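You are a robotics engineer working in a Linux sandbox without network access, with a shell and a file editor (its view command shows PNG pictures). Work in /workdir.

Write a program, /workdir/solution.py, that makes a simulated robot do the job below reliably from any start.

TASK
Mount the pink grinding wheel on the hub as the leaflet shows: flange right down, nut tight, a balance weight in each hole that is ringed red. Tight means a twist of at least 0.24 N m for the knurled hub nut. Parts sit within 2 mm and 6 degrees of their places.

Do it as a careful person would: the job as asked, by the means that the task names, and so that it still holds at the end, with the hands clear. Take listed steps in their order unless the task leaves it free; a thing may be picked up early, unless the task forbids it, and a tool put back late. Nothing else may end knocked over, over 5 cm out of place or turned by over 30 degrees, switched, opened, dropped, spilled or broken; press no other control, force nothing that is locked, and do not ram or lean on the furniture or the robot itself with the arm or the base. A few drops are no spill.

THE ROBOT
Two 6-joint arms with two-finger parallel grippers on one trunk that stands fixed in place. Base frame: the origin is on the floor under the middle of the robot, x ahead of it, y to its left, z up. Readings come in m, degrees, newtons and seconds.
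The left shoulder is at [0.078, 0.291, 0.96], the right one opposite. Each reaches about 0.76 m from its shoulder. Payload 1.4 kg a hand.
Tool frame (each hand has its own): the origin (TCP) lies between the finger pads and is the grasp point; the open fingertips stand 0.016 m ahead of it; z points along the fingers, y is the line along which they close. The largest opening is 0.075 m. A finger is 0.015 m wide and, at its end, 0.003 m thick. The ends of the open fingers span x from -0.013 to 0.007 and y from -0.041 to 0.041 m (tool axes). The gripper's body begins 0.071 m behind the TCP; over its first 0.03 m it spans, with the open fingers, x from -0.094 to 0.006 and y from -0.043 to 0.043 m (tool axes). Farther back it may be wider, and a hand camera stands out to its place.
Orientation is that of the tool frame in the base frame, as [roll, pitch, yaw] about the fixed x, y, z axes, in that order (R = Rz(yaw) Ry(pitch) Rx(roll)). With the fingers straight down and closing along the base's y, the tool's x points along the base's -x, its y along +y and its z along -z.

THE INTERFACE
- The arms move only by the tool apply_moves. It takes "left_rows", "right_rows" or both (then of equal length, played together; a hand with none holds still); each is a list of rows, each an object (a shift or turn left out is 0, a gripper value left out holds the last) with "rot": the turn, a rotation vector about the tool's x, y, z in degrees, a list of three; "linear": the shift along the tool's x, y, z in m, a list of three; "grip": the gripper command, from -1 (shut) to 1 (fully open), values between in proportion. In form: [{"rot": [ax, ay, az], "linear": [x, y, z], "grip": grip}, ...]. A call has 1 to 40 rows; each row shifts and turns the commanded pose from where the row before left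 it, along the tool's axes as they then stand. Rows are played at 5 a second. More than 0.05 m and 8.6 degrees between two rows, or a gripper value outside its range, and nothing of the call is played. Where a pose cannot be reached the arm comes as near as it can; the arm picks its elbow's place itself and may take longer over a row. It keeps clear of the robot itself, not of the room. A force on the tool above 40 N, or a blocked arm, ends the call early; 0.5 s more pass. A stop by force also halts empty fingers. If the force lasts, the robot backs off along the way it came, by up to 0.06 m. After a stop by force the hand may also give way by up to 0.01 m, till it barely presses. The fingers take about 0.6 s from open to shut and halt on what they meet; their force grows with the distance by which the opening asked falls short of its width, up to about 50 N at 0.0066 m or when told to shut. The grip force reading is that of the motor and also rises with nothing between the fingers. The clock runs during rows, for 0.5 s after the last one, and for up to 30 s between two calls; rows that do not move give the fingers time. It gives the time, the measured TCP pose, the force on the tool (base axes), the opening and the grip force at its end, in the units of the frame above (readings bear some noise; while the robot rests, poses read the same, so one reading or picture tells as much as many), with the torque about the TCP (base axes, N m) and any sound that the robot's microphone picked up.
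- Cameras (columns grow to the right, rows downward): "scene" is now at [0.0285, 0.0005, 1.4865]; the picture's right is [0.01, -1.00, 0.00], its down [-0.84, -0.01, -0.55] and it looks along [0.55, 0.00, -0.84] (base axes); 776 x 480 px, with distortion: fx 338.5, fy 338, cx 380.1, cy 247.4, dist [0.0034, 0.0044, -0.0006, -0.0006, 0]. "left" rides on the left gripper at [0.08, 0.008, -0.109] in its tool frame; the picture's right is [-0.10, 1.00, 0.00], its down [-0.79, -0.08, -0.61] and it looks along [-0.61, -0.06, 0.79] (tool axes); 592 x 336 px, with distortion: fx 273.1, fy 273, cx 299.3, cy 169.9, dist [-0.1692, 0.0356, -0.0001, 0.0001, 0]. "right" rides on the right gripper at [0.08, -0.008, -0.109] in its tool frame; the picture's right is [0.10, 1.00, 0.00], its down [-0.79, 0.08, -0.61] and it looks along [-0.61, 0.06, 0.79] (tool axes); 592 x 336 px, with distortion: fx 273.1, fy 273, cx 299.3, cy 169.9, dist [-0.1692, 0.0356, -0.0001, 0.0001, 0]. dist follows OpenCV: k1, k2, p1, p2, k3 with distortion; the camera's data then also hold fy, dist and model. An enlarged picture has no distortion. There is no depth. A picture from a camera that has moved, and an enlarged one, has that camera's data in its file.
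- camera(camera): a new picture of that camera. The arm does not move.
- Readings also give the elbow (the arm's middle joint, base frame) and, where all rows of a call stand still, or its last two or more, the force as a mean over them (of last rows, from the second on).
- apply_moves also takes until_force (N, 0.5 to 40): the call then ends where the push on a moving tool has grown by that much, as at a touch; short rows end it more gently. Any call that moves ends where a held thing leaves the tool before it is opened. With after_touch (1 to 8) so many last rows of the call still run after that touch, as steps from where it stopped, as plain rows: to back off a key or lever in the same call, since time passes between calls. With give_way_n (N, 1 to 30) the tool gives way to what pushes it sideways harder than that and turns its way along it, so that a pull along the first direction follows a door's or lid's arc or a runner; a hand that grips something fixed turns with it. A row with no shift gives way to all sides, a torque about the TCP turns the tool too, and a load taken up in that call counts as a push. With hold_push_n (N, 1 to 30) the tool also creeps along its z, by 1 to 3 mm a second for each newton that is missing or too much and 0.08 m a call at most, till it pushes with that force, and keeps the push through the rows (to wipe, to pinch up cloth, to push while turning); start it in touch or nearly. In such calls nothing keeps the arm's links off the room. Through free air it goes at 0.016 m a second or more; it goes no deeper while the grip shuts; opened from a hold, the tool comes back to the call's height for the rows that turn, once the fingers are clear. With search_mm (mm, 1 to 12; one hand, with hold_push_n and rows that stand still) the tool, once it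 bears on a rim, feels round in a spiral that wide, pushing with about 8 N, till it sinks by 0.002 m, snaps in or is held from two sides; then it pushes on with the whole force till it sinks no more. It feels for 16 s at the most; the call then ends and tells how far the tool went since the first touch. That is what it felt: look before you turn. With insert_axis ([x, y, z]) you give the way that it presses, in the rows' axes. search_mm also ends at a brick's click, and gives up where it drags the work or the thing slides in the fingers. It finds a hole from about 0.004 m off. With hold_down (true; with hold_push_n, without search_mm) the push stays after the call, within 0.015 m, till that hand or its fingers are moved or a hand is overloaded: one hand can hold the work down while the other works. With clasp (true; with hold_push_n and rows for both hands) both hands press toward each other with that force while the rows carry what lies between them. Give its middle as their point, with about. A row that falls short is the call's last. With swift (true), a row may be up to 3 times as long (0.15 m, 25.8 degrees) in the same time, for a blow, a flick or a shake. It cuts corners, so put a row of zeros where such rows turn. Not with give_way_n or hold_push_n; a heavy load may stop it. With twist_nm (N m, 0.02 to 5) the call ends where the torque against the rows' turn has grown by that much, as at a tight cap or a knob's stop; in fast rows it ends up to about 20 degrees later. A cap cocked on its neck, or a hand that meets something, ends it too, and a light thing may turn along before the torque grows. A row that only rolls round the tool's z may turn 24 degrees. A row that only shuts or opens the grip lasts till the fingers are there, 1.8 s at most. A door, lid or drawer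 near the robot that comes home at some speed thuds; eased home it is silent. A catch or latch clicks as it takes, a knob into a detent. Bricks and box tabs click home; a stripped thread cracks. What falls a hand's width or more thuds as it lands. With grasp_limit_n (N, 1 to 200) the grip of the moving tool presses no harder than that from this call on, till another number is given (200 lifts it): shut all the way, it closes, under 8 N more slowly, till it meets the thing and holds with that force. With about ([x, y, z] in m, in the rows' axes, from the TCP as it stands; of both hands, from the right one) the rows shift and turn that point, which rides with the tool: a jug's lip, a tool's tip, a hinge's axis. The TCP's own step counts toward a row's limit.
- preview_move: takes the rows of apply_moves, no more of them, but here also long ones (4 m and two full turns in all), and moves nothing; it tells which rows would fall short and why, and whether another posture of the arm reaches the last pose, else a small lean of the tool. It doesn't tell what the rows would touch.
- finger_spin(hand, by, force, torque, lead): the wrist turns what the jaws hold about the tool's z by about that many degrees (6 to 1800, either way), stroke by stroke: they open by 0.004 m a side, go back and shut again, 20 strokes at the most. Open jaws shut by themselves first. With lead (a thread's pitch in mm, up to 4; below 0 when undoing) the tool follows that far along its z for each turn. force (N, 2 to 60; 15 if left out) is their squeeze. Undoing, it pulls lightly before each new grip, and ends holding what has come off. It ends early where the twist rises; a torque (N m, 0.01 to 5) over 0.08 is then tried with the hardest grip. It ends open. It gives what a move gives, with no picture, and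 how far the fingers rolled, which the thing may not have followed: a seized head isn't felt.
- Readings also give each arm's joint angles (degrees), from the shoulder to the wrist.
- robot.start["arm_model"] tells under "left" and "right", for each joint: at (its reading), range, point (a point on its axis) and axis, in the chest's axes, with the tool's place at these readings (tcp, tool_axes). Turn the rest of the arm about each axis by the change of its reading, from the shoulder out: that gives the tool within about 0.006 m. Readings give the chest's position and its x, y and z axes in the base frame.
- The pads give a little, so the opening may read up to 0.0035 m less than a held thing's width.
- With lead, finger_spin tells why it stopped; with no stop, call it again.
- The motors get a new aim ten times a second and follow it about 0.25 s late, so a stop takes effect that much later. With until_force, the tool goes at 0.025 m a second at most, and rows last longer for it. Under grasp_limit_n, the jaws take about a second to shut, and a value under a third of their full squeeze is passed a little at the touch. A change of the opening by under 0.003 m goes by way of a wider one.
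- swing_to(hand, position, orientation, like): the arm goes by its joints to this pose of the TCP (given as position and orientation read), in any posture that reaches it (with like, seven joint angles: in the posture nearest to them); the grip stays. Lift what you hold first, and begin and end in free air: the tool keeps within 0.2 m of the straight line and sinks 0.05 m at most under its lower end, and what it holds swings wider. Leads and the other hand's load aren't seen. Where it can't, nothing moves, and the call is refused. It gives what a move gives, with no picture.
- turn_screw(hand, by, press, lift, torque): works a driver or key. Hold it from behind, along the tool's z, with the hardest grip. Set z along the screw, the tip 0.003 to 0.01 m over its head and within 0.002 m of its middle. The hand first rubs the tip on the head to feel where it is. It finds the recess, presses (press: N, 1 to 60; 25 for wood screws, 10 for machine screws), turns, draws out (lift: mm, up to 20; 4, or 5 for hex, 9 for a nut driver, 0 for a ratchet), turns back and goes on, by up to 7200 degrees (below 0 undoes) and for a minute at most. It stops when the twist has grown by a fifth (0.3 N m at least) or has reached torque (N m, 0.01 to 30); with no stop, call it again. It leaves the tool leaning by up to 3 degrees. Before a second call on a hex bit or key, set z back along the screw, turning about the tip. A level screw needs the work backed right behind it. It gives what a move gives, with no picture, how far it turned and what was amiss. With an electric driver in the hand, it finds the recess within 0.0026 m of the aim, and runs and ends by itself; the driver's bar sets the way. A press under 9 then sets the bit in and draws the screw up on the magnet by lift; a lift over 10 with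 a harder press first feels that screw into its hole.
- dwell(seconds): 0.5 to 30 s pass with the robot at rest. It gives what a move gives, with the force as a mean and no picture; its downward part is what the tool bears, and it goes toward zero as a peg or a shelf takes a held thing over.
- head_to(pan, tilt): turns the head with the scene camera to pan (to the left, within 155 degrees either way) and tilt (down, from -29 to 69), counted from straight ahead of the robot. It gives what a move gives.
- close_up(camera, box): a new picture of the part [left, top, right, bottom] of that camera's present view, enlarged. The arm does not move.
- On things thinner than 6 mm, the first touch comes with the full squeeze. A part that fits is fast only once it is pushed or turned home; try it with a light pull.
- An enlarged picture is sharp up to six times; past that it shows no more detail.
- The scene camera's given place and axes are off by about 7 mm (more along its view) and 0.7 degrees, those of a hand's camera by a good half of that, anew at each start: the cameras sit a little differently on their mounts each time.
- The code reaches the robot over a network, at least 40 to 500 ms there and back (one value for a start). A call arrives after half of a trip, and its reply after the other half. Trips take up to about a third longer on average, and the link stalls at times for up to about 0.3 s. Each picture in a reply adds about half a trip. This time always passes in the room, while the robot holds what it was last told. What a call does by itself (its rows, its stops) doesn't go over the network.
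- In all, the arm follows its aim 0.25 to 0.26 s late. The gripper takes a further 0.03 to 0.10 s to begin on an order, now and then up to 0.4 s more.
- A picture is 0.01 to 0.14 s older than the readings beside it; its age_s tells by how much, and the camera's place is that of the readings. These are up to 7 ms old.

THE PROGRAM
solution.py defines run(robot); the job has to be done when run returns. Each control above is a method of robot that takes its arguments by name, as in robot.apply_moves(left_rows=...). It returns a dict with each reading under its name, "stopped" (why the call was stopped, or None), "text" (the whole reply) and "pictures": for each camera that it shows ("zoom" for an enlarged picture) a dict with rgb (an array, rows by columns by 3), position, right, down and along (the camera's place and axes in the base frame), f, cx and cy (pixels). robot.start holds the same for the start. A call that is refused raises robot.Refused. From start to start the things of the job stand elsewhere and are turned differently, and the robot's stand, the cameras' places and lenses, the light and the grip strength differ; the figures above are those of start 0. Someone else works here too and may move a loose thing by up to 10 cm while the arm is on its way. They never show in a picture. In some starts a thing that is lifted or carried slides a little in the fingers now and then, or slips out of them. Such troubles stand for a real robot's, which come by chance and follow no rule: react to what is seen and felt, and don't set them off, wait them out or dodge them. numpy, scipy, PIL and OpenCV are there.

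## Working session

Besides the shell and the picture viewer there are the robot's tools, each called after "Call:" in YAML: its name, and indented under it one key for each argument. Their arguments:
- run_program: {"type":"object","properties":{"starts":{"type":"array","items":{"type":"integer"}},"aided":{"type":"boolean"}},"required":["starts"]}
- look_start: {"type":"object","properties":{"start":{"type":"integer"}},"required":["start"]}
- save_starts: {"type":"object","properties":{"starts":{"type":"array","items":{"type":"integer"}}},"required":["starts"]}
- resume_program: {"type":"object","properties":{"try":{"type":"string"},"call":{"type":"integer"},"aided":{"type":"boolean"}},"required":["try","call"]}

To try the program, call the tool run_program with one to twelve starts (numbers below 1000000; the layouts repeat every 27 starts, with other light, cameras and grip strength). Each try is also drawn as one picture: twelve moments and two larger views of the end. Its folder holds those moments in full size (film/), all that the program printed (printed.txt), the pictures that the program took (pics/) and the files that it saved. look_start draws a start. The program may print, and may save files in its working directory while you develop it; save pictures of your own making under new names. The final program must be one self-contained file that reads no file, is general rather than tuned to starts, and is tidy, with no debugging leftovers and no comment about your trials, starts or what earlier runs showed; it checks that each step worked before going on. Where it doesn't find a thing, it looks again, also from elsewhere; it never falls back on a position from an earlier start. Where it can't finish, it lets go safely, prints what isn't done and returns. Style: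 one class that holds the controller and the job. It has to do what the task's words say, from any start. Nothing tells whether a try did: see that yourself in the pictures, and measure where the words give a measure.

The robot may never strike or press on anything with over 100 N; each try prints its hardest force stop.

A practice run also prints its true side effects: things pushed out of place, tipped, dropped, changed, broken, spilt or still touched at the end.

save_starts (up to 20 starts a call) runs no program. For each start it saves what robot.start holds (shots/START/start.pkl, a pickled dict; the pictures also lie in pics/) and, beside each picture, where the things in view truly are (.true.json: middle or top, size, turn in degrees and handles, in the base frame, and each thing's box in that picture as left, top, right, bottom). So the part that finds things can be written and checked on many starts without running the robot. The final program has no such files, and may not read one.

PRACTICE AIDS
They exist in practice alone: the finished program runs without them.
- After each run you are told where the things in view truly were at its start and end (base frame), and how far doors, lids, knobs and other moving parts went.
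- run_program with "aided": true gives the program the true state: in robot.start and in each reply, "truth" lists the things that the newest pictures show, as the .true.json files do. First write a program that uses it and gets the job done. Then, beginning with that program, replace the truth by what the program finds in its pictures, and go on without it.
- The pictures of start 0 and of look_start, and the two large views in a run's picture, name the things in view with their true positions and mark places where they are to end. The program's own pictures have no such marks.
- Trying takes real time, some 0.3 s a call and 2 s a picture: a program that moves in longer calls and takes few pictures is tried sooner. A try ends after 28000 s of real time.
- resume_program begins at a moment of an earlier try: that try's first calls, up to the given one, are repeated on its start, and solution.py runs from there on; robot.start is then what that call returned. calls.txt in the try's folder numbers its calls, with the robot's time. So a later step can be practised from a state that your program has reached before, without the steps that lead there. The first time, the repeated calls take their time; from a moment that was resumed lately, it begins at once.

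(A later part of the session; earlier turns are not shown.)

```bash
cd /workdir && cat src/e_look.py src/f_plan.py
```

```text
    # ------------------------------------------------------------ looking

    def zoom(self, arm, middle, radius):
        """Enlarged view of a ball around middle, by an arm's camera or (None) the scene's."""
        whole = dict(arm.lens, pose=self.tool(arm) @ arm.lens['pose']) if arm else self.scene
        size = np.array(whole['rgb'].shape[1::-1])
        depth = max((middle - whole['pose'][:3, 3]) @ whole['pose'][:3, 2], 0.05)
        half = size * np.clip(radius * whole['f'] / depth / size[1], 1 / 12, 0.48)
        centre = np.clip(project(whole, middle), half, size - half)
        box = np.r_[centre - half, centre + half].round().astype(int).tolist()
        picture = self.robot.close_up(camera=arm.name if arm else 'scene', box=box)
        view = dict(picture['pictures']['zoom'], pose=whole['pose'], arm=arm, depth=depth)
        view['fingers'] = np.zeros(view['rgb'].shape[:2], np.uint8)
        for hand in [arm] if arm else self.arms:
            for piece in hand_pieces(self.opening(hand))[:-2 if arm else None]:
                view['fingers'] |= patch(view, project(view, carry(self.tool(hand), piece)))
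        return view

    def zoom_on(self, arm, body, pose, span):
        points = carry(pose, part_points(body))
        middle = (points.min(0) + points.max(0)) / 2
        return self.zoom(arm, middle, norm(points - middle, axis=1).max() + span)

    def overview(self, pan):
        """Parks the arms and pictures the part of the bench that they can reach."""
        for arm in self.arms:
            self.park(arm)
        self.note(self.robot.head_to(pan=pan, tilt=55))
        self.scene = as_view(self.robot.camera(camera='scene')['pictures']['scene'])
        return self.zoom(None, np.array([0.5, 0.05, self.bench]), 0.3)

    @staticmethod
    def restings(name):
        """Poses in which a part may rest over a point of the bench, the usual ones first."""
        spins = turn('z', np.arange(0, 360, 12))
        propped = np.vstack(spins[:, None] @ turn('y', np.arange(12, 80, 12)))
        propped[:, 2, 3] = propped[:, 2, :3] @ (-0.0625, 0, 0.008)
        return dict(
            hub=[[turn('z', 180)]],
            wheel=[shift(z=0.074) @ spins[:15] @ turn('y', 90), [shift(z=0.008)], propped],
            flange=[spins[:4]],
            nut=[[np.eye(4)]],
            weight=[[np.eye(4)], spins @ shift(-0.014, 0, 0.006) @ turn('y', 90)])[kind(name)]

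    def examine(self, name, view, pixel):
        """Fits a part at a spot of a wide view: its pose and the share of edges matched."""
        _, _, height, span = CUES[kind(name)]
        body, spot = self.shapes[name], on_level(view, pixel, self.bench + height)
        for radius, top in LEDGES[:len(self.mounted)] if kind(name) == 'weight' else ():
            raised = on_level(view, pixel, self.bench + top + height)
            if norm((raised - self.poses['hub'][:3, 3])[:2]) < radius:
                spot = raised
        close = self.zoom(view['arm'], spot, 1.9 * span)
        prior = belief((30, 30, 4) if span < 0.02 else 30, (1.5, 1.5, 30))
        fits = []
        for restings in self.restings(name):
            guesses = [shift(*spot - (0, 0, height)) @ resting for resting in restings]
            cradled = name == 'wheel' and tilt(guesses[0]) > 80
            others = [(CRADLE, shift(*guesses[0][:3, 3]))] if cradled else []
            pose, matched, _ = locate([close], body, guesses, span, prior, others)
            if body['mark']:
                pose = face_mark(close, body, pose)
                pose, matched, _ = refine([close], body, pose, upright(pose), prior)
            if kind(name) in PROOFS:
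                colour, points, strength = PROOFS[kind(name)]
                shown = sample(tint(close, colour, 3), project(close, carry(pose, points)))
                matched *= np.clip(np.median(shown) / strength, 0, 1)
            fits.append((pose, matched))
            if matched > 0.7:
                break
        return max(fits, key=lambda fit: fit[1])

    def find(self, name, view):
        """Looks for a part among the blobs of its colour that nothing known explains."""
        colour, radius, _, _ = CUES[kind(name)]
        places = on_level(view, np.indices(view['rgb'].shape[1::-1]).T, self.bench)[..., :2]
        within = np.any([norm(places - arm.base[:2], axis=2) < 0.78 for arm in self.arms], 0)
        values = tint(view, colour) * (within & (view['fingers'] == 0))
        if not view['arm']:
            values *= ~self.leaflet(view)
        for other, pose in self.poses.items():
            if kind(name) != 'weight' or kind(other) == 'weight':    # it may lie on the others
                values *= ~patch(view, project(view, carry(pose, part_points(self.shapes[other]))))
        for pixel in spots(values, radius * view['f'] / view['depth'], 5):
            pose, matched = self.examine(name, view, pixel)
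            if matched > MATCHED:
                self.poses[name] = pose
                return True
        return False

    @staticmethod
    def leaflet(view):
        """Mask of the white card that stands behind the work."""
        grey = tint(view, (-1, 1, 0), 1.5)
        bright = cv2.morphologyEx(tint(view, (0, 1, 0)), cv2.MORPH_TOPHAT, np.ones((61, 61)))
        white = (grey > np.percentile(grey, 85) - 0.1) & (bright > 0.3)
        white[0] = True    # closes the outline where the picture cuts it
        cards = regions(white, 31)
        return patch(view, cards[0]) if cards else np.zeros(white.shape, bool)

    def survey(self):
        """Finds the hub, how far the job has got, the loose parts and what else is in the way."""
        self.poses = {name: pose for name, pose in self.poses.items()
                      if name in ('hub', *self.mounted)}
        for self.pan in (self.pan, 20, -20, 0):    # the view that finds the hub sets the frame
            view = self.overview(self.pan)
            if 'hub' in self.poses or self.find('hub', view):
                break
        else:
            raise RuntimeError('the hub is nowhere to be seen')
        self.bench = self.poses['hub'][2, 3]
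        self.take_stock()
        for name in PARTS:
            if name not in self.poses:
                self.find(name, view)
        self.note_clutter(view)

    def search(self, name):
        """Looks for a missing part farther to the sides, and behind the hub with each hand."""
        for side, arm in enumerate(self.arms):
            outward = np.array([0, np.sign(arm.base[1]), 0])
            behind = self.poses['hub'][:3, 3] + (0.05, 0, 0) + 0.05 * outward
            if self.find(name, self.zoom(None, behind + 0.3 * outward, 0.3)):
                return
            azimuths, leans = np.mgrid[-90:91:10, 10:41:15].reshape(2, -1)
            poses = shift(*behind + 0.08 * outward + (0, 0, 0.17)) @ leaning(azimuths, leans)
            costs = self.awkwardness(None, poses, 0.075)[side]
            costs += (leans + azimuths * outward[1]) / 10
            self.grip(arm, 0.075)
            self.travel(arm, self.nearest_joints(arm, poses[costs.argmin()]))
            with suppress(RuntimeError):
                self.take_bearings(arm, 0.015)
            found = self.find(name, self.zoom(arm, behind, 0.12))
            self.park(arm)
            if found:
                return
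        raise RuntimeError(f'the {name} is nowhere to be seen')

    def note_clutter(self, view):
        """Covers the leaflet, the block and the wheel's cradle with posts."""
        card = self.leaflet(view)
        foot = [(u, np.flatnonzero(card[:, u])[-1]) for u in np.flatnonzero(card.any(0))[::20]]
        self.clutter = [(x + 0.025 + height / 3, y, 0.03, self.bench + height + 0.04)
                        for x, y, _ in on_level(view, np.reshape(foot, (-1, 2)), self.bench)
                        for height in (0, 0.08, 0.16, 0.24)]
        wood = tint(view, WOOD, 2) - tint(dict(rgb=cv2.medianBlur(view['rgb'], 101)), WOOD)
        for block in regions((wood - np.median(wood) > 0.26) & ~card, 21)[:4]:
            rim = on_level(view, block[::9], self.bench + 0.022)
            self.clutter += [(x, y, 0.004, z) for x, y, z in rim]
            for name in (self.poses.keys() - self.mounted) & {*PARTS[3:]}:    # may stand in it
                foot = on_level(view, project(view, self.poses[name][:3, 3]), self.bench + 0.015)
                if (ConvexHull(rim[:, :2]).equations @ (*foot[:2], 1)).max() < -0.008:
                    self.poses[name][:3, 3] = foot
        if 'wheel' in self.poses and tilt(self.poses['wheel']) > 80:
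            line = carry(self.poses['wheel'], [(0, y, 0) for y in (-0.05, -0.017, 0.017, 0.05)])
            self.cradle = [(x, y, 0.028, self.bench + 0.044) for x, y, _ in line]
        self.clutter += self.cradle

    def take_stock(self):
        """Counts the next part as mounted if the scene camera shows it in its place."""
        if 'flange' in self.mounted:    # it may turn within its play
            self.poses['flange'] = self.inspect('flange')[0]
        for name in PARTS[len(self.mounted):][:1]:
            pose, down = self.inspect(name)
            if pose is not None:
                self.poses[name] = pose
            self.threaded = down and name == 'nut'
            if down and (name != 'nut' or self.tight):
                self.mounted.append(name)
        if 'flange' in self.mounted and not self.ringed:
            self.find_rings()

    def inspect(self, name):
        """A part's pose on the hub (None if it isn't there), and whether it is down."""
        seat, body, top = self.seat(name), self.shapes[name], RIMS[kind(name)][0][0] / 1000
        others = [(self.shapes[other], self.poses[other]) for other in ('hub', *self.mounted)
                  if other != name]
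        guesses, degrees = [shift(z=top / 2) @ seat], 0.2
        if name in ('wheel', 'flange') and name not in self.mounted:    # these can jam askew
            spins, degrees = turn('z', np.arange(0, 360, 60)), 10
            guesses += list(guesses[0] @ spins @ turn('x', 12) @ inv(spins))
        view = self.zoom_on(None, body, guesses[0], top / 3)
        spread = degrees, degrees, 3
        pose, _, _ = locate([view], body, guesses, top / 2, belief(10, spread), others)
        ray = (pose - view['pose'])[:3, 3]
        pose = shift(*ray * ((seat - pose)[:2, 3] @ ray[:2]) / (ray[:2] @ ray[:2])) @ pose
        pose, matched, _ = refine([view], body, pose, pose, belief((0.05, 2, 5), spread), others)
        _, aside, height = (pose - seat)[:3, 3] * 1000
        there = matched > 0.55 and abs(aside) < 1.5 + 150 * top
        if name in self.mounted or there and -4 < height < DEPTHS[kind(name)][2] and tilt(pose) < 3:
            rest = shift(z=height / 1000 * (name == 'nut' and not self.tight))
            return seat @ rest @ turn('z', heading(inv(seat) @ pose)), True
        if body['mark']:
            pose = face_mark(view, body, pose, 3)
        return pose if there and height > 0 else None, False

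    def find_rings(self):
        """Notes which holes of the mounted flange are ringed red."""
        pose = self.poses['flange']
        circle = carry(turn('z', np.arange(0, 360, 20)), [(5.2, 0, 10)])[:, 0]
        reds = redness(self.zoom_on(None, self.shapes['flange'], pose, 0.005), pose,
                       [circle + (x, y, 0) for x, y in FLANGE_HOLES])
        order = np.argsort(reds)
        if reds[order[-2]] < reds[order[-3]] + 0.1:
            raise RuntimeError('the red rings do not show')
        self.ringed = [FLANGE_HOLES[i] for i in order[-2:]]

    def calibrate(self, arm):
        """Learns from the fingers where the camera sits, and from the hub where the arm is."""
        self.grip(arm, 0.075)
        hub, body = self.poses['hub'], self.shapes['hub']
        azimuths, leans = np.meshgrid(np.arange(-90, 91, 5), (20, 30, 40))
        poses = shift(*hub[:3, 3] + (0, 0, 0.06)) @ leaning(azimuths, leans) @ shift(0.03, 0, -0.17)
        for roll in (-30, 30, 0, -50, 50):
            options = self.joints_for(arm, poses).reshape(-1, 6)
            ease = np.minimum(margin(options), 15) - np.nan_to_num(abs(options[:, 5] - roll))
            self.travel(arm, options[ease.argmax()])
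            if not arm.sightings and not self.find_fingers(arm):
                continue
            wrist = self.tool(arm) @ inv(HAND)
            errors = [0] if arm.sightings else [-12, -6, 0, 6, 12]
            guesses = [wrist @ turn('x', x) @ turn('y', y) @ inv(wrist) @ hub
                       for x in errors for y in errors]
            for view_span, span in ((0.04 + max(errors) / 300, 0.03), (0.005, 0.005)):
                view = self.zoom_on(arm, body, np.mean(guesses, 0), view_span)
                seen, matched, _ = locate([view], body, guesses, span, belief(30, 6))
                guesses = [face_mark(view, body, seen)]
            dot, *beside = redness(view, seen, carry(turn('z', [0, -14, 14]), [(40, 0, 12.4)]))
            if matched > 0.6 and dot > max(beside) + 0.15:    # the wheel may hide the dot
                self.reconcile(arm, seen, hub)
            if len(arm.sightings) == 2:
                break
        self.park(arm)
        if not arm.sightings:
            raise RuntimeError(f'the {arm.name} camera does not find the hub')

    def find_fingers(self, arm):
        tool = self.tool(arm)
        view = self.zoom(arm, carry(tool, (-0.01, 0, -0.01)), 0.036)
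        view.pop('fingers')
        seen, matched, _ = locate([view], finger_shape(self.opening(arm)), [tool], 0.025,
                                  belief(10, 0.1))
        if matched > MATCHED:
            arm.lens['pose'] = inv(seen) @ view['pose']
        return matched > MATCHED

    def reconcile(self, arm, seen, known):
        """Fits the arm's joint zeros and place to all its sightings of things known."""
        arm.sightings.append((self.joints(arm), inv(self.tool(arm)) @ seen, known))
        scale = 1 / np.r_[[0.002] * 3, np.radians([0.6] * 3)]

        def misfit(x):
            return np.concatenate([x[:3] / 0.4, x[3:6] / 3, x[6:] / 0.012] + [
                gap(shift(*x[6:]) @ forward(arm, joints + x[:6]) @ relative, pose) * scale
                for joints, relative, pose in arm.sightings])

        best = least_squares(misfit, np.zeros(9)).x
        arm.zero = best[:6]
        arm.offset = arm.stand = shift(*best[6:])

    # ------------------------------------------------------------ planning

    def awkwardness(self, name, poses, opening, rise=0.05):
        """For each arm, the cost of working at tool poses: near joint limits or other things."""
        stations = np.array([poses, poses @ shift(z=-0.035), shift(z=rise) @ poses])
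        costs = np.zeros((len(self.arms), *poses.shape[:-2]))
        for arm, cost in zip(self.arms, costs):
            joints = self.joints_for(arm, stations)
            spare = np.fmin(margin(joints).min(0), 500 * pedestal_gap(arm, joints[0]) - 2)
            cost += np.exp((8 - spare) / 3.5)
            near = spare > -15
            if near.any():
                room = self.room(arm, joints[:, near], opening, name, 0.15).min(0)
                stretch = np.exp((45 - joints[0, near, 2]) / 8)
                cost[near] += (np.exp((0.004 - room) / 0.002) + stretch
                               + ((joints[0, near, 4:] / (70, 120)) ** 2).sum(1))
        return costs

    def plan(self, name, manner):
        """Cheapest way to carry a part: cost, manner, arm, grasp, and the part's pose at the end.

        Only the flange has to end at a given turn. It, or a weight that has fallen over, may be
        set down on the way for a new grip.
        """
        start = self.poses[name]
        lying = manner == 'weight' and tilt(start) > 45
        options, lean_costs = grasps(manner, lying)
        seats, cants = shift(z=0.037 * (manner == 'ring')) @ self.seat(name) @ options, [0]
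        if manner == 'wheel':
            cants = [0, -5, 5]    # the play in its cradle extends the reach
            # Unless it hangs straight down it swivels; held aslant it leaves room under the hand.
            lean_costs = lean_costs + (norm((start @ options - start)[..., :2, 3], axis=2)
                                       * (tilt(start) > 45) / 0.012) ** 2
            seats = seats @ turn('x', 3 * seats[..., 2, 1])
            seats[..., 2, 3] += 0.009
        taking = np.min([self.awkwardness(name, start @ options @ turn('x', cant), OPENINGS[manner])
                         + abs(cant) for cant in cants], 0)
        giving = self.awkwardness(name, seats, RELEASES[manner]) + lean_costs
        ways = [(seats, giving, turns, 0)
                for turns in range(1 if name == 'flange' else len(options))]
        onward = giving.min(1, keepdims=True) if lying else giving
        for spot in self.free_spots(name) if lying or name == 'flange' else ():
            for resting in self.restings(name)[1][::3] if lying else [np.eye(4)]:
                stops = spot @ resting @ options
                stopping = self.awkwardness(name, stops, OPENINGS[kind(name)])
                ways += [(stops, stopping + lean_costs * (not lying), turns,
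                          10 + (np.roll(stopping, -turns, 1) + onward).min())
                         for turns in range(1 if lying else len(options))]
        totals = np.array([taking + np.roll(costs, -turns, 1) + rest
                           for _, costs, turns, rest in ways])
        way, arm, i, j = np.unravel_index(totals.argmin(), totals.shape)
        tools, _, turns, _ = ways[way]
        end = np.roll(tools, -turns, 0)[i, j] @ inv(options[i, j])
        return totals.min(), manner, self.arms[arm], options[i, j], end

    def pair_weights(self):
        """Pairs the two weights with the two holes in the easier way."""
        weights = self.poses.keys() & PARTS[3:]
        pairings, costs = (self.ringed, self.ringed[::-1]), []
        for self.ringed in pairings:
            costs.append(sum(self.plan(name, 'weight')[0] for name in weights))
        self.ringed = pairings[np.argmin(costs)]

    def space(self, name, places):
        """How far each place on the bench lies from all things but one."""
        parts = [posts_of(self.shapes[other], self.poses[other])
                 for other in self.poses.keys() - {name}]
        posts = np.array(sum(parts, self.clutter))
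        return (norm(places[:, None, :2] - posts[:, :2], axis=2) - posts[:, 2]).min(1)

    def plan_slide(self):
        """Best way to draw the flange nearer, fingertips in its bore: cost, arm and tool poses."""
        pose, ways = upright(self.poses['flange']), []
        azimuths, leans, rolls = np.mgrid[0:360:10, 20:56:5, -90:91:45].reshape(3, -1)
        hooks = (pose @ shift(z=0.021) @ leaning(azimuths, leans) @ turn('z', rolls)
                 @ shift(0.002, 0, -0.012))
        hooking, grips = self.awkwardness('flange', hooks, 0, 0.02), pose @ grasps('flange')[0]
        for step in 0.06 * turn('z', np.arange(0, 360, 20))[:, :3, 0]:
            spaces = self.space('flange', pose[:3, 3] + np.linspace(0, step, 4))
            costs = (hooking + self.awkwardness('flange', shift(*step) @ hooks, 0, 0.02)
                     + self.awkwardness('flange', shift(*step) @ grips, OPENINGS['flange']).min()
                     + UNSAFE * (spaces.min() < min(spaces[0], 0.045)))
            side, i = np.unravel_index(costs.argmin(), costs.shape)
            tools = [shift(z=0.012), np.eye(4), shift(*step)] @ hooks[i]
            ways.append((costs.min(), self.arms[side], tools))
        return min(ways, key=lambda way: way[0])

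    def plan_turning(self):
        """Best way to turn the flange right side up: cost, arm, grasp, hold and pose at the end."""
        turns, slopes = np.mgrid[0:360:10, 25:46:5].reshape(2, -1)
        rims = turn('z', turns) @ shift(-0.038, 0, 0.01) @ turn('y', -slopes) @ shift(z=-0.014)
        tipped = turn('z', turns) @ shift(0.038) @ turn('y', slopes) @ shift(-0.038)
        ends, ways = np.vstack([spot @ tipped for spot in self.free_spots('flange')]), []
        for pinch in leaning(0, 90) @ turn('z', [-90, 90]) @ shift(0.002, 0, -0.005):
            grips, hold = rims @ pinch, inv(shift(-0.038, 0, 0.005) @ pinch)
            taking = self.awkwardness('flange', self.poses['flange'] @ grips, OPENINGS['disc'])
            giving = self.awkwardness('flange', ends @ inv(hold), RELEASES['disc'])
            ways += [(take.min() + give.min(), arm, grips[take.argmin()], hold, ends[give.argmin()])
                     for arm, take, give in zip(self.arms, taking, giving)]
        return min(ways, key=lambda way: way[0])

    def free_spots(self, name):
        """Places around the hub, in easy reach, where the scene camera shows plain bench."""
        grid = np.mgrid[-1:1:21j, -1:1:21j, :1].reshape(3, -1).T
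        disc = grid[norm(grid, axis=1) < 1]
        places = self.poses['hub'][:3, 3] + 0.25 * disc
        pixels = project(self.scene, places[:, None] + 0.055 * disc)
        plain = np.all([np.ptp(sample(tint(self.scene, mix), pixels), axis=1) < most
                        for mix, most in (((1, 0, 0), 0.45), (BLUE, 0.2))], 0)
        space = self.space(name, places)
        reach = np.max([norm(places - arm.base, axis=1) for arm in self.arms], 0)
        order = np.argsort(0.1 * reach - np.minimum(space, 0.075))
        places = places[order][(plain & (space > 0.05))[order]]
        for _ in range(5):
            if len(places):
                yield shift(*places[0])
                places = places[norm(places - places[0], axis=1) > 0.08]

    def seat(self, name):
        if kind(name) == 'weight':
            x, y = np.divide(self.ringed[PARTS.index(name) - 3], 1000)
            return self.poses['flange'] @ shift(x, y, SEATS['weight'] - SEATS['flange'])
        return self.poses['hub'] @ shift(z=SEATS[name])
```

```bash
cd /workdir && cat src/g_handle.py src/h_nut.py src/i_job.py
```

```text
    # ------------------------------------------------------------ handling

    def home_in(self, arm, name, span):
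        """Ties the arm to a loose part by a look with its camera."""
        body, pose = self.shapes[name], self.poses[name]
        others = [(self.shapes[other], self.poses[other]) for other in self.poses.keys() - {name}]
        if name == 'wheel' and tilt(pose) > 80:
            others.append((CRADLE, shift(*pose[:3, 3])))
        view = self.zoom_on(arm, body, pose, span)
        seen, matched, _ = locate([view], body, [pose], span, belief(span * 1000, 1.5), others)
        ray = (view['pose'] - seen)[:3, 3]
        if body['mark'] and ray[2] > 0.5 * norm(ray):    # the mark shows from above only
            seen = face_mark(view, body, seen, 3)
        if matched < MATCHED or np.degrees(norm(gap(pose, seen)[3:])) > 12:
            raise RuntimeError(f'the {name} is not where it was')
        arm.offset = shift(*pose[:3, 3] - seen[:3, 3]) @ arm.offset

    def pick(self, arm, name, manner, grasp, span):
        """Grips a part that lies within span of where it was seen."""
        self.grip(arm, 0.075)
        wanted = self.poses[name] @ grasp
        goal, short = [self.tool(arm, self.nearest_joints(arm, wanted @ shift(z=z)))
                       for z in (0, -0.035)]
        lookout = shift(z=0.02) @ short
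        edge_on = manner == 'wheel'    # from the grasp itself its face does not show
        if edge_on:
            lookout = shift(z=0.03) @ lookout @ shift(y=0.09 * np.sign(goal[2, 1] - goal[0, 1] / 2))
        look = None if edge_on else lambda: self.home_in(arm, name, 0.008)
        self.travel(arm, self.nearest_joints(arm, lookout))
        self.home_in(arm, name, span)
        self.grip(arm, OPENINGS[manner])
        self.straight(arm, short)
        self.settle(arm, short, 2.5, 5, look=look)
        arm.engaged = True
        self.straight(arm, goal @ shift(z=-0.001))
        self.settle(arm, goal, 1.5 if edge_on else 0.8, look=look)
        self.grip(arm, 0)
        if abs(self.opening(arm) + 0.001 - WIDTHS[manner]) > 0.003:
            raise RuntimeError(f'the fingers missed the {name}')
        arm.held, arm.manner, arm.hold = name, manner, inv(grasp)
        arm.origin = arm.offset, arm.hold, self.tool(arm) @ arm.hold

    def lift(self, arm, height):
        """Raises the held part to that height; a flange also comes out from under the wheel."""
        goal = self.tool(arm) @ arm.hold
        goal[2, 3] = height
        away = (goal - self.poses['hub'])[:2, 3]
        if arm.held == 'flange' and 0.08 < norm(away) < 0.115:
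            goal[:2, 3] += away * (0.115 / norm(away) - 1)
        for _ in range(3):
            if (self.tool(arm) @ arm.hold)[2, 3] < height - 0.008:
                self.straight(arm, goal @ inv(arm.hold))

    def take_bearings(self, arm, span):
        """Ties the arm to the hub by a look at it and at what is on it."""
        body, hub, stack = self.shapes['hub'], self.poses['hub'], ['hub', *self.mounted[:2]]
        if 'flange' in stack:    # its holes show the turn
            hub = self.poses['flange'] @ shift(z=-SEATS['flange'])
        # The turn about the hub doesn't always show; this keeps it from drifting.
        arm.offset = hub @ turn('z', -heading(arm.offset) / 5) @ inv(hub) @ arm.offset
        for name in stack[1:]:
            body = stacked(body, self.shapes[name], SEATS[name] * 1000)
        others = [(self.shapes[name], self.tool(arm) @ arm.hold if name == arm.held else pose)
                  for name, pose in self.poses.items() if name not in stack]
        for span in (span, 3 * span):
            views = [self.zoom_on(arm, self.shapes[stack[-1]], self.poses[stack[-1]], span)]
            guesses = hub @ turn('z', [0, -8, 8] if 'flange' in stack and span > 0.01 else [0])
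            prior = belief(span * 1000, 1)
            seen, matched, _ = locate(views, body, guesses, span, prior, others)
            top = seen @ shift(z=SEATS['flange'])
            if 'flange' in stack:    # the wheel has play, so the last word goes to the flange
                top, _, _ = refine(views, self.shapes['flange'], top, top, prior,
                                   [*others, (body, seen)], [3] * 3)
            if matched > MATCHED:
                arm.offset = hub @ shift(z=SEATS['flange']) @ inv(top) @ arm.offset
                return
        raise RuntimeError(f'the {arm.name} camera does not find the hub')

    def check_hold(self, arm, span):
        """Finds how the part now lies in the fingers."""
        body, tool = self.shapes[arm.held], self.tool(arm)
        guess = tool @ arm.hold
        others = [(self.shapes[name], self.poses[name]) for name in ('hub', *self.mounted)]
        # The hand's camera sees a wheel edge on, and behind a ring it can't see the hub.
        cameras = dict(wheel=[None, arm], ring=[None]).get(arm.manner, [arm])
        for span, swivels, least in ((span, [0], MATCHED), (0.02, range(-30, 31, 15), GLIMPSED)):
            views = [self.zoom_on(camera, body, guess, span) for camera in cameras]
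            prior = belief((span * 1000, 1.5, span * 1000), (3, 8, 3), tool)
            pose, matched, _ = locate(views, body, tool @ turn('y', swivels) @ arm.hold, span,
                                      prior, others)
            if matched > least:
                arm.hold = inv(tool) @ pose
                return
        raise RuntimeError(f'the {arm.held} does not show in the fingers')

    def sight(self, arm):
        """Takes a fresh look at the held part, and at the hub unless the part hides it."""
        if arm.manner != 'ring':
            with suppress(RuntimeError):
                self.take_bearings(arm, 0.005)
        self.check_hold(arm, 0.005)

    def sunk(self, arm, rim):
        """Millimetres by which the held part is past a rim; at most zero if it is beside it."""
        away = (self.tool(arm) @ arm.hold - rim)[:3, 3] * 1000
        beside = norm(away[:2]) > 2 + 6 * RIMS[kind(arm.held)][0][2]
        return min(-away[2], 0) if beside else -away[2]

    def on_hub(self, arm):
        top = shift(z=RIMS[kind(arm.held)][0][0] / 1000)
        return self.sunk(arm, top @ self.seat(arm.held)) > PAST

    def enter(self, arm, rim, across):
        """Lines the held part up over a rim that it meets in that pose, and lets it past."""
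        for _ in range(5):
            above = shift(*(0, 0, -0.001) - self.dip_step(arm, 0.0045)[1]) @ rim
            self.settle(arm, above, across, 2.5, 1.5, lambda: self.sight(arm))
            for depth in (0.012, 0.021, 0.03):    # the shoulder may stick
                self.dip(arm, depth)
                self.sight(arm)
                if self.sunk(arm, rim) > -0.6:
                    break
            for depth, push, mouth in ((0, 2.5, -9), (0.004, 4, 0.7)):
                if mouth < self.sunk(arm, rim) < PAST:
                    self.work_in(arm, shift(z=-depth) @ self.tool(arm) @ arm.hold, push)
                    self.sight(arm)
            if self.sunk(arm, rim) > PAST:
                return self.ease(arm)
            self.straight(arm, shift(z=0.012) @ self.tool(arm))
        raise RuntimeError(f'the {arm.held} does not go on')

    @staticmethod
    def unload(arm):
        """Forgets the hand's load; gives its name."""
        name, arm.held, arm.hold = arm.held, None, np.eye(4)
        arm.bias, arm.doubt = np.zeros(6), np.tile(np.eye(2) * 0.1, (6, 1, 1))
        return name

    def release(self, arm):
        self.poses[arm.held] = self.tool(arm) @ arm.hold
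        self.ease(arm)
        self.unload(arm)
        self.ease(arm)
        self.grip(arm, RELEASES[arm.manner])
        self.back_out(arm)

    def back_out(self, arm):
        self.straight(arm, self.tool(arm) @ shift(z=-0.035))
        arm.engaged = False

    def place(self, arm, end):
        """Carries the held part to the hub and lets it down as far as it goes."""
        seat, (aim, enough, _) = self.seat(arm.held), DEPTHS[kind(arm.held)]
        end = shift(*(seat - end)[:3, 3]) @ end
        rims = [(shift(*self.poses['hub'][:2, 0] * aside / 1000, height / 1000) @ end, across)
                for height, aside, across in RIMS[kind(arm.held)]]
        over = shift(z=0.025) @ rims[0][0] @ inv(arm.hold)
        arm.offset = arm.stand
        self.travel(arm, self.nearest_joints(arm, shift(z=0.03) @ over))
        self.straight(arm, over)
        self.take_bearings(arm, 0.015)
        self.check_hold(arm, 0.015)
        for rim, across in rims:
            self.enter(arm, rim, across)
        self.sight(arm)
        for _ in range(3):
            if (self.tool(arm) @ arm.hold - seat)[2, 3] > enough / 1000:
                self.work_in(arm, shift(z=aim / 1000) @ end)
                self.sight(arm)
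        if not self.on_hub(arm):
            raise RuntimeError(f'the {arm.held} has come off again')
        self.release(arm)

    def hang_up(self, arm, end):
        """Lets a wheel that is held as a ring down over the stud, and leaves it to slide on."""
        aside = 0.07 * (end @ inv(arm.hold) - end)[:2, 3]    # room for the finger in its bore
        rim = shift(*aside, RIMS['wheel'][0][0] / 1000 - 0.037) @ end
        arm.offset = arm.stand
        self.travel(arm, self.nearest_joints(arm, shift(z=0.04) @ rim @ inv(arm.hold)))
        self.enter(arm, rim, 1.2)
        self.work_in(arm, shift(*aside) @ end)
        self.release(arm)

    def press_home(self, name):
        """Presses on a part that has jammed askew, with a fingertip on either side of the shaft."""
        pose, (options, lean_costs) = self.poses[name], grasps('nut')
        tools = shift(*pose[:3, 3] + (0, 0, 0.018)) @ options
        uphill = np.abs(tools[..., :2, 1] @ pose[:2, 2]) / (norm(pose[:2, 2]) + 0.01)
        costs = self.awkwardness(name, tools, 0.056) + lean_costs - 5 * uphill
        side, i, j = np.unravel_index(costs.argmin(), costs.shape)
        self.press(self.arms[side], name, 0.056, tools[i, j], tools[i, j])

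    def press(self, arm, name, opening, start, *tools):
        """Lines the tool up at start, then bears down on a part through the further poses."""
        self.grip(arm, 0.056)
        self.travel(arm, self.nearest_joints(arm, shift(z=0.06) @ start))
        self.home_in(arm, name, 0.02)
        self.grip(arm, opening)
        self.settle(arm, self.tool(arm, self.nearest_joints(arm, shift(z=0.05) @ start)), 3, 5)
        self.settle(arm, start, 2, 3, look=lambda: self.home_in(arm, name, 0.008))
        for tool in tools:
            self.work_in(arm, tool, 5)
        self.straight(arm, shift(z=0.06) @ self.tool(arm))

    def set_down(self, arm, pose):
        """Puts the held part down on the bench or in its cradle, feeling for it."""
        self.travel(arm, self.nearest_joints(arm, shift(z=0.06) @ pose @ inv(arm.hold)))
        for aside in (0, 0.002, -0.002, 0.004, -0.004) if arm.held == 'wheel' else ():
            self.settle(arm, shift(z=0.04) @ pose @ shift(z=aside), 0.7, 3, 0.7)
            self.dip(arm, 0.03)
            if (self.tool(arm) @ arm.hold - pose)[2, 3] < 0.026:    # it has found the slot
                break
        self.straight(arm, shift(z=0.015) @ pose @ inv(arm.hold))
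        for depth in (0, 0.007, 0.014, 0.021):
            self.work_in(arm, shift(z=-depth) @ pose)
            height = (self.tool(arm) @ arm.hold - pose)[2, 3]
            if height > 0.005 - depth:
                break
        if height > 0.02:
            raise RuntimeError(f'something is under the {arm.held}')
        self.release(arm)

    def deliver(self, arm, end):
        """Lifts the held part and takes it to the hub, or to a stopover on the bench."""
        self.lift(arm, self.poses[arm.held][2, 3] + 0.055)
        if arm.manner == 'ring':
            self.hang_up(arm, end)
        elif norm((end - self.seat(arm.held))[:2, 3]) < 0.01:
            self.place(arm, end)
        else:
            self.set_down(arm, end)

    # ------------------------------------------------------------ the nut

    def longest_stroke(self):
        """The arm, and its grasps in clockwise order, that turn the nut farthest in one go."""
        options, lean_costs = grasps('nut')
        free = self.awkwardness('nut', self.poses['nut'] @ options, OPENINGS['nut'], 0.02) < 4
        strokes = []
        for arm, first, lean in np.argwhere(free):
            turns = first - np.arange(len(options))
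            turns = turns[:free[arm, turns, lean].argmin()]
            merit = len(turns) - 3 * lean_costs[lean]
            strokes.append((merit, self.arms[arm], options[turns, lean]))
        if not strokes:
            raise RuntimeError('neither hand has room to turn the nut')
        return max(strokes, key=lambda stroke: stroke[0])[1:]

    def twist_to(self, arm, poses, limit):
        """Turns the gripped nut through tool poses or till the torque grows by limit; gives it."""
        commands, _ = self.lead(arm, np.vstack([self.joints(arm), self.joints_for(arm, poses)]))
        rows = self.pace(arm, commands[1:], 1) + commands[-1:] * 2
        stopped = self.play(arm, rows, twist_nm=limit)
        if stopped and 'torque' not in stopped:
            raise RuntimeError(f'the {arm.name} arm was {stopped}')
        return IDLE_TWIST + limit if stopped else self.state[arm.name + '_moment'][2]

    def stroke(self, arm, poses, enough):
        """One clockwise stroke with the nut gripped anew; gives the torque at its end.

        Given a torque that is enough, it goes step by step and ends there.
        """
        self.grip(arm, 0)
        if abs(self.opening(arm) - WIDTHS['nut']) > 0.003:
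            raise RuntimeError('the fingers missed the nut')
        for part in poses[1:, None] if enough else [poses[1:]]:
            torque = self.twist_to(arm, part, 2 * TWIST if enough else TWIST / 2)
            if enough and torque > enough:
                break
        self.ease(arm)
        self.grip(arm, OPENINGS['nut'])
        return torque

    def screw(self):
        """Runs the nut down its thread and tightens it."""
        arm, grips = self.longest_stroke()
        self.grip(arm, OPENINGS['nut'])
        self.travel(arm, self.joints_for(arm, self.poses['nut'] @ grips[0] @ shift(z=-0.035)))
        self.take_bearings(arm, 0.02)
        arm.engaged = True
        self.straight(arm, self.poses['nut'] @ grips[0])
        idle, enough = [IDLE_TWIST], None
        for _ in range(int(MOST_TURNS * 48 / len(grips))):
            self.settle(arm, self.poses['nut'] @ grips[0], 2.5, 2, 3, lambda: self.follow_nut(arm))
            poses = self.poses['nut'] @ grips
            torque = self.stroke(arm, shift(z=-0.001) @ poses, enough)
            if enough and torque > enough:
                print(f'The nut took a twist of {torque - np.median(idle):.2f} N m.')
                self.follow_nut(arm)
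                self.tight = (self.poses['nut'] - self.seat('nut'))[2, 3] < 0.0015
                return self.back_out(arm)
            if torque > np.median(idle) + TWIST / 3:
                enough = np.median(idle) + TWIST
            else:
                idle, enough = idle + [torque], None
            reached = norm(poses - self.tool(arm), axis=(1, 2)).argmin()
            self.follow(arm, self.joints_for(arm, poses[reached::-1]))
        raise RuntimeError('the nut does not get tight')

    def follow_nut(self, arm):
        """Looks how far down its thread the nut has come."""
        self.take_bearings(arm, 0.006)
        body, guess = self.shapes['nut'], self.seat('nut')
        guess[2, 3] = self.poses['nut'][2, 3]
        view = self.zoom_on(arm, body, guess, 0.006)
        pose, matched, _ = locate([view], body, [guess], 0.004, belief((0.05, 0.05, 4), 0.3))
        if matched > MATCHED:
            self.poses['nut'] = pose

    # ------------------------------------------------------------ the job

    def advance(self, name, tries):
        """Does the next thing that a part needs."""
        for arm in self.arms:
            if not arm.sightings:
                self.calibrate(arm)
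        if name not in self.poses:
            self.search(name)
        if name == 'nut' and self.threaded:
            return self.screw()
        away = (self.poses[name] - self.seat(name))[:3, 3] * 1000
        if name in ('wheel', 'flange') and norm(away) < RIMS[name][-1][0] - 2:
            self.jams[name] += 1
            if self.jams[name] % 3:    # every third time it is taken off and put on anew
                return self.press_home(name)
        if name == 'first weight':
            self.pair_weights()
        on_bench = self.poses[name][2, 3] < self.bench + 0.06
        manners = ['wheel', 'ring'] if name == 'wheel' and on_bench else [kind(name)]
        cost, manner, arm, grasp, end = min(self.plan(name, manner) for manner in manners)
        if name == 'flange' and on_bench and cost > STRAINED:
            effort, hand, tools = self.plan_slide()
            if effort < min(cost, UNSAFE):
                return self.press(hand, name, 0, *tools)
        if cost > UNSAFE:
            raise RuntimeError(f'there is no safe way to grip the {name}')
        self.pick(arm, name, manner, grasp, min(0.015 + 0.005 * tries, 0.04))
        try:
            self.deliver(arm, end)
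        except RuntimeError:
            if not arm.held or self.on_hub(arm):
                raise
            self.deliver(arm, end)    # a second go is safer than putting it back

    def let_go(self, arm):
        """Frees a hand after a failed step; its load stays on the hub or goes back where it was."""
        if arm.held and self.on_hub(arm):
            self.release(arm)
        elif arm.held:
            arm.offset, arm.hold, pose = arm.origin
            self.set_down(arm, pose)
        elif arm.engaged:
            arm.engaged = False    # if it can't back out, it leaves upwards
            self.grip(arm, max(self.opening(arm), min(self.opening(arm) + 0.015, 0.044)))
            self.back_out(arm)

    def give_up(self):
        for arm in self.arms:
            with suppress(*self.troubles):
                self.let_go(arm)
                self.park(arm)
            if arm.held:
                print(f'The {arm.name} hand finds no safe place for the {arm.held} and keeps it.')
        print(f'Not done: mounting the {", the ".join(PARTS[len(self.mounted):])}.')

    def work(self):
        """Looks how far the job has got and does the next step, till all parts are on."""
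        tries = dict.fromkeys(PARTS, 0)
        while len(self.mounted) < len(PARTS):
            name = PARTS[len(self.mounted)]
            if tries[name] > MOST_TRIES:
                return self.give_up()
            tries[name] += 1
            try:
                for arm in self.arms:
                    self.let_go(arm)
                self.survey()
                for name in PARTS[len(self.mounted):][:1]:
                    if tries[name] <= MOST_TRIES:
                        self.advance(name, tries[name])
            except self.troubles as problem:
                print(f'While mounting the {name}: {problem}.')
        print('Done: wheel, flange, nut and both weights are mounted.')


def run(robot):
    WheelMounter(robot).work()
```

```bash
cd /workdir && cat tools/dev.py tools/lib.py tools/ed.py; ls runs | tail -30; ls runs/073_start160 | head -30; ls data/cp | grep -E 's137|s160'
```

```text
# ======== dev hooks
import pickle,time,traceback,os
np.set_printoptions(precision=2,suppress=True,linewidth=200)
_LOG=[None];_N=[0];_M=[None];_FITS=[]
def log(*a):
    if _LOG[0] is None: _LOG[0]=open('log.txt','w')
    print(f'[{_N[0]} t{_M[0].state["t"] if _M[0] else 0}]',*a,file=_LOG[0],flush=True)
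def mm(step): return np.r_[step[:3]*1000,np.degrees(step[3:])].round(1)
class _Count:
    def __init__(s,r): s.r=r;s.start=r.start;s.Refused=r.Refused
    def __getattr__(s,n):
        def f(**k):
            _N[0]+=1
            r=getattr(s.r,n)(**k)
            extra=[l for l in r.get('text','').split('\n') if l and not l.startswith(('t:','stops so','left_','right_','chest','head pan','left joints','right joints'))]
            if extra and n not in('close_up','camera'): log('TEXT',n,extra)
            if r.get('truth'): s.truth=r['truth']
            return r
        return f
_init=WheelMounter.__init__
def _i(self,robot):
    _LOG[0]=None;_N[0]=0;_init(self,_Count(robot));_M[0]=self
WheelMounter.__init__=_i
_locate=locate
def locate(views,body,guesses,span,prior,others=()):
    r=_locate(views,body,guesses,span,prior,others)
    nm=([k for k,v in _M[0].shapes.items() if v is body]+['x'])[0].split()[-1]
    log('  fit',nm,'q %.2f'%r[1],'d',mm(gap(guesses[0],r[0])),'at',(r[0][:3,3]*1000).round(1),'tilt %.1f'%tilt(r[0]))
    ims=[]
    for v in views:
        im=v['rgb'][...,::-1].copy()
        for P,c in((guesses[0],(255,0,255)),(r[0],(0,255,0))):
            for u,w in outline(v,body,P,others)[1][::(3 if c[0] else 1)]:
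                if 0<=u<im.shape[1]-1 and 0<=w<im.shape[0]-1: im[int(w):int(w)+2,int(u):int(u)+2]=c
        ims.append(cv2.resize(im,(592,336)) if len(views)>1 else im)
    cv2.imwrite('fit%04d_%s.jpg'%(_N[0],nm),np.hstack(ims))
    if KEEP: pickle.dump(([{k:x for k,x in v.items() if k not in('toned','edges')} for v in views],body,guesses,span,prior,others),open('fit%04d_%s.pkl'%(_N[0],nm),'wb'))
    return r
KEEP=False
def _wrap(name,after=None,before=None):
    f=getattr(WheelMounter,name,None)
    if f is None: return
    def g(self,*a,**k):
        b=before(self,*a,**k) if before else None
        r=f(self,*a,**k)
        if after: after(self,r,b,*a,**k)
        return r
    setattr(WheelMounter,name,g)
_wrap('tap',lambda s,r,b,arm,step:log('    tap',step,'got',s.joints(arm)-b),lambda s,arm,step:s.joints(arm))
_wrap('follow',lambda s,r,b,arm,path,*a,**k:log('    follow',arm.name[0],len(np.atleast_2d(path)),s.joints(arm).round(0),'err',s.joints(arm)-np.atleast_2d(path)[-1],'bias',arm.bias.round(1),'lag',arm.friction.round(1)))
_wrap('settle',lambda s,r,b,arm,goal,*a,**k:log('  settle',_N[0]-b,'calls, left',mm(gap(s.tool(arm)@arm.hold,goal))),lambda *a,**k:_N[0])
def _sight(s,r,b,arm):
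    r=s.tool(arm)@arm.hold;S=s.seat(arm.held);log('  SIGHT from seat',mm(gap(S,r))[:3],'axis',np.degrees(r[:2,2]*np.sign(r[2,2])-S[:2,2]).round(1),'yaw %.1f'%heading(inv(S)@r))
_wrap('sight',_sight)
_wrap('dip',lambda s,r,b,arm,d:log('    dip',d,'got',s.joints(arm)-b,'lead',arm.command-s.joints(arm)-s.sag(arm,s.joints(arm))),lambda s,arm,d:s.joints(arm))
_wrap('work_in',lambda s,r,b,arm,*d:log('    work_in',d[1:],'got',s.joints(arm)-b,'lead',arm.command-s.joints(arm)-s.sag(arm,s.joints(arm))),lambda s,arm,*d:s.joints(arm))
_wrap('twist_to',lambda s,r,b,arm,p,*k:log('  TWIST',len(p),r if r is None else round(r,2),'Mz',s.state[arm.name+'_moment'][2],'nut h %.1f'%((s.poses['nut']-s.seat('nut'))[2,3]*1000)))
_wrap('seated',lambda s,r,b,n:log('SEATED',n,r))
_wrap('grip',lambda s,r,b,arm,*a,**k:log('  grip',a,s.opening(arm),s.state[arm.name+'_grasp_force']))
_wrap('reconcile',lambda s,r,b,arm,*a:log('  reconcile',arm.zero,arm.offset[:3,3]*1000,'res',[mm(gap(s.tool(arm,q)@x,p)) for q,x,p in arm.sightings]))
for _n in('survey','calibrate','pick','place','screw','set_down','release'):
    _wrap(_n,None,lambda s,*a,_n=_n,**k:log(_n.upper(),[getattr(x,'name',x) for x in a if not isinstance(x,np.ndarray)]))
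def checkpoint(m,tag):
    pickle.dump({k:v for k,v in m.__dict__.items() if k not in('robot','state','troubles')},open(f'cp_{tag}.pkl','wb'));log('CHECKPOINT',tag)
def restore(robot,path,n=0):
    m=WheelMounter.__new__(WheelMounter);m.__dict__=pickle.load(open(path,'rb'));m.robot=_Count(robot);m.troubles=RuntimeError,robot.Refused;m.state=robot.start;_M[0]=m;_N[0]=n
    m.__dict__.setdefault('pan',0);m.__dict__.setdefault('jams',dict(wheel=0,flange=0))
    for a in m.arms: a.__dict__.setdefault('manner',None)
    for a in m.arms: a.__dict__.setdefault('friction',np.array([0.45, 1.3, 0.9, 1.4, 1.2, 1.05]))
    return m
def truth(m,cam='scene',names=('wheel','flange','nut','weight')):
    r=m.robot.camera(camera=cam);t=r.get('truth') or []
    t=t['things'] if isinstance(t,dict) else t
    for x in t:
        if x['name'].split()[-1] in names: log('TRUTH',x['name'],x['centre'],'yaw',x['yaw'],'tilt',x['tilt'])
def _cp(m,tag):
    d={k:v for k,v in m.__dict__.items() if k not in('robot','state','troubles')};d['state']={k:v for k,v in m.state.items() if k!='pictures'}
    pickle.dump(d,open(f'cp{_N[0]:04d}_{tag}.pkl','wb'))
_wrap('advance',None,lambda s,name,*a:_cp(s,name.split()[0]))
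import re
_play=WheelMounter.play;_take=WheelMounter.take_command;_LAST=[None]
def _p(self,arm,commands,**o):
    _LAST[0]=np.vstack([arm.command,commands]);return _play(self,arm,commands,**o)
def _t(self,arm):
    import sys
    if sys._getframe(1).f_code.co_name=='park': return _take(self,arm)
    txt=self.state['text'];r=re.search(r'in row (\d+)',txt)
    if 'torque grew' not in txt:
        k=int(r.group(1)) if r else len(_LAST[0])-1
        log('  STOPPED at',self.joints(arm).round(1),'F',self.state[arm.name+'_wrist_force'],'rows',len(_LAST[0])-1,_LAST[0][max(k-2,0):k+1,1:4].round(1).tolist())
    _take(self,arm)
    if 'torque grew' not in txt: log('  RESYNC at',self.joints(arm).round(1),'cmd',arm.command.round(1),'F',self.state[arm.name+'_wrist_force'])
WheelMounter.play=_p;WheelMounter.take_command=_t
def resume(robot):
    """Restores whichever saved checkpoint matches the present readings."""
    import glob
    def d(f):
        s=pickle.load(open(f,'rb')).get('state')
        return 1e9 if not s else abs(s['t']-robot.start['t'])/100+sum(norm(np.subtract(s[k],robot.start[k])) for k in('left_joint angles','right_joint angles'))
    f=min(glob.glob('/workdir/data/cp/s*_[0-9]*.pkl'),key=d)
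    m=restore(robot,f,int(f.split('_')[-1][:-4]));log('RESUMED',f,d(f));return m
import json
_PL=[None]
_play2=WheelMounter.play
def _p2(self,arm,commands,**o):
    import sys
    before=self.joints(arm);c0=arm.command.copy();who=sys._getframe(1).f_code.co_name
    load=self.sag(arm,before)-arm.bias;held=arm.held;bias=arm.bias.copy();lag=arm.friction.copy()
    r=_play2(self,arm,commands,**o)
    if _PL[0] is None or _PL[0][1] is not self: _PL[0]=(open('plays.jsonl','w'),self)
    R=lambda x:np.round(x,3).tolist()
    print(json.dumps(dict(n=_N[0],who=who,arm=arm.name,before=R(before),c0=R(c0),cmds=R(np.atleast_2d(commands)),after=R(self.joints(arm)),held=held,load=R(self.sag(arm,self.joints(arm))-arm.bias),bias=R(bias),lag=R(lag),stopped=bool(r),eng=arm.engaged,F=self.state[arm.name+'_wrist_force'],M=self.state[arm.name+'_moment'])),file=_PL[0][0],flush=True)
    return r
WheelMounter.play=_p2
def fresh(robot):
    """A new controller in the middle of an earlier try."""
    s=dict(pickle.load(open('/workdir/shots/0/start.pkl','rb')));s.update(robot.start)
    s['pictures']={c:robot.camera(camera=c)['pictures'][c] for c in('left','right','scene')}
    class W:
        start=s;Refused=robot.Refused
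        def __getattr__(_,n): return getattr(robot,n)
    m=WheelMounter(W())
    for a in m.arms: _take(m,a)
    return m
def until(m,count,n=6,first=True):
    for i in range(n):
        try:
            if i or not first:
                for a in m.arms: m.let_go(a)
                m.survey()
            if len(m.mounted)>=count: break
            m.advance(PARTS[len(m.mounted)],1)
        except RuntimeError as p: log('PROBLEM',p)
    print(m.mounted)

def _insp(s,r,b,name):
    pose,down=r;q=_Q[0][1];p=_Q[0][0];S=s.seat(name);_,aside,height=(p-S)[:3,3]*1000
    log('INSPECT',name,'q %.2f aside %.1f height %.1f tilt %.1f yaw %.1f'%(q,aside,height,tilt(p),heading(inv(S)@p)))
_Q=[None];_refine=refine
def refine(*a,**k):
    _Q[0]=_refine(*a,**k);return _Q[0]
_wrap('inspect',_insp)
_PLANS=[]
_wrap('plan',lambda s,r,b,*a:_PLANS.append(r))
def _plan(s,arm,name,manner,grasp,span):
    cost,_,_,_,end=[p for p in _PLANS if p[3] is grasp][-1];_PLANS.clear()
    log('PLAN',name,'%.1f'%cost,arm.name,'lean %.0f'%(180-tilt(grasp)),s.joints_for(arm,s.poses[name]@grasp).round(),s.joints_for(arm,end@grasp).round(),end[:3,3]*1000)
_wrap('pick',None,_plan)
import builtins
def print(*a,**k):
    if 'file' not in k and _M[0]: log('PROBLEM' if str(a[0]).startswith('While') else 'SAID',' '.join(map(str,a)).split(': ')[-1])
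    builtins.print(*a,**k)
import glob,pickle,sys
exec(''.join(open(f).read() for f in sorted(glob.glob('/workdir/src/*.py'))))
np.set_printoptions(precision=2,suppress=True,linewidth=170)
def mkview(p,frame=np.eye(4)):
    v=dict(p);T=np.eye(4);T[:3]=np.c_[p['right'],p['down'],p['along'],p['position']];v['pose']=frame@T;return v
def overlay(view,items,sc=2):
    im=cv2.resize(view['rgb'][...,::-1],None,fx=sc,fy=sc,interpolation=cv2.INTER_CUBIC)
    for body,pose,others,col in items:
        for u,v in outline(view,body,pose,others)[1]:
            if abs(u)<1e4 and abs(v)<1e4: cv2.circle(im,(int((u+.5)*sc),int((v+.5)*sc)),1,col,-1)
    return im
def load(path):
    m=WheelMounter.__new__(WheelMounter);m.__dict__=pickle.load(open(path,'rb'));return m
def sub(f,a,b,n=1):
    f='/workdir/src/'+f if '/' not in f else f
    s=open(f).read();assert s.count(a)>=1,(f,a);open(f,'w').write(s.replace(a,b) if n==0 else s.replace(a,b,n))
def between(f,a,b,new):
    f='/workdir/src/'+f if '/' not in f else f
    s=open(f).read();i=s.index(a);j=s.index(b,i) if b else len(s);open(f,'w').write(s[:i]+new+s[j:])
071_start131
071_start132
071_start133
071_start134
071_start135
071_start136
072_start138
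072_start139
072_start140
072_start141
072_start142
072_start143
072_start144
072_start145
072_start146
072_start147
072_start148
072_start149
073_start150
073_start151
073_start152
073_start153
073_start154
073_start155
073_start156
073_start157
073_start158
073_start159
073_start160
073_start161
calls.txt
film
film.png
pics
printed.txt
solution.py
s137_108.pkl
s137_131.pkl
s137_157.pkl
s137_190.pkl
s137_225.pkl
s137_258.pkl
s137_287.pkl
s137_331.pkl
s137_360.pkl
```

```bash
cd /workdir && cat runs/073_start160/printed.txt; sed -n 118,135p runs/073_start160/calls.txt | cut -c1-150; ls runs/073_start160/pics | tail -80 | tr '\n' ' '
```

```text
While mounting the flange: the flange slipped out of the fingers.
While mounting the flange: the flange is nowhere to be seen.
While mounting the flange: the flange is nowhere to be seen.
While mounting the flange: the flange is nowhere to be seen.
While mounting the flange: the flange is nowhere to be seen.
While mounting the flange: the flange is nowhere to be seen.
While mounting the flange: the flange is nowhere to be seen.
While mounting the flange: the flange is nowhere to be seen.
While mounting the flange: the flange is nowhere to be seen.
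Not done: mounting the flange, the nut, the first weight, the second weight.
118 141.6 s close_up
119 144.0 s apply_moves
120 144.1 s close_up
121 145.9 s apply_moves
122 145.9 s close_up
123 152.7 s apply_moves
124 155.5 s apply_moves
125 160.8 s apply_moves
126 161.6 s swing_to
127 162.4 s swing_to
128 163.5 s head_to
129 163.6 s camera
130 163.7 s close_up
131 163.8 s close_up
132 164.2 s close_up
133 164.6 s close_up
134 164.8 s close_up
135 165.0 s close_up
519_zoom.json 519_zoom.png 520_zoom.json 520_zoom.png 521_zoom.json 521_zoom.png 522_zoom.json 522_zoom.png 523_zoom.json 523_zoom.png 524_zoom.json 524_zoom.png 525_zoom.json 525_zoom.png 526_zoom.json 526_zoom.png 527_zoom.json 527_zoom.png 528_zoom.json 528_zoom.png 529_zoom.json 529_zoom.png 532_zoom.json 532_zoom.png 533_zoom.json 533_zoom.png 534_zoom.json 534_zoom.png 535_zoom.json 535_zoom.png 536_zoom.json 536_zoom.png 537_zoom.json 537_zoom.png 538_zoom.json 538_zoom.png 541_zoom.json 541_zoom.png 542_zoom.json 542_zoom.png 543_zoom.json 543_zoom.png 544_zoom.json 544_zoom.png 548_zoom.json 548_zoom.png 549_zoom.json 549_zoom.png 550_zoom.json 550_zoom.png 551_zoom.json 551_zoom.png 552_zoom.json 552_zoom.png 553_zoom.json 553_zoom.png 554_zoom.json 554_zoom.png 560_scene.json 560_scene.png 561_zoom.json 561_zoom.png 562_zoom.json 562_zoom.png 563_zoom.json 563_zoom.png 564_zoom.json 564_zoom.png 565_zoom.json 565_zoom.png 566_zoom.json 566_zoom.png 567_zoom.json 567_zoom.png 568_zoom.json 568_zoom.png 569_zoom.json 569_zoom.png 570_zoom.json 570_zoom.png 
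```

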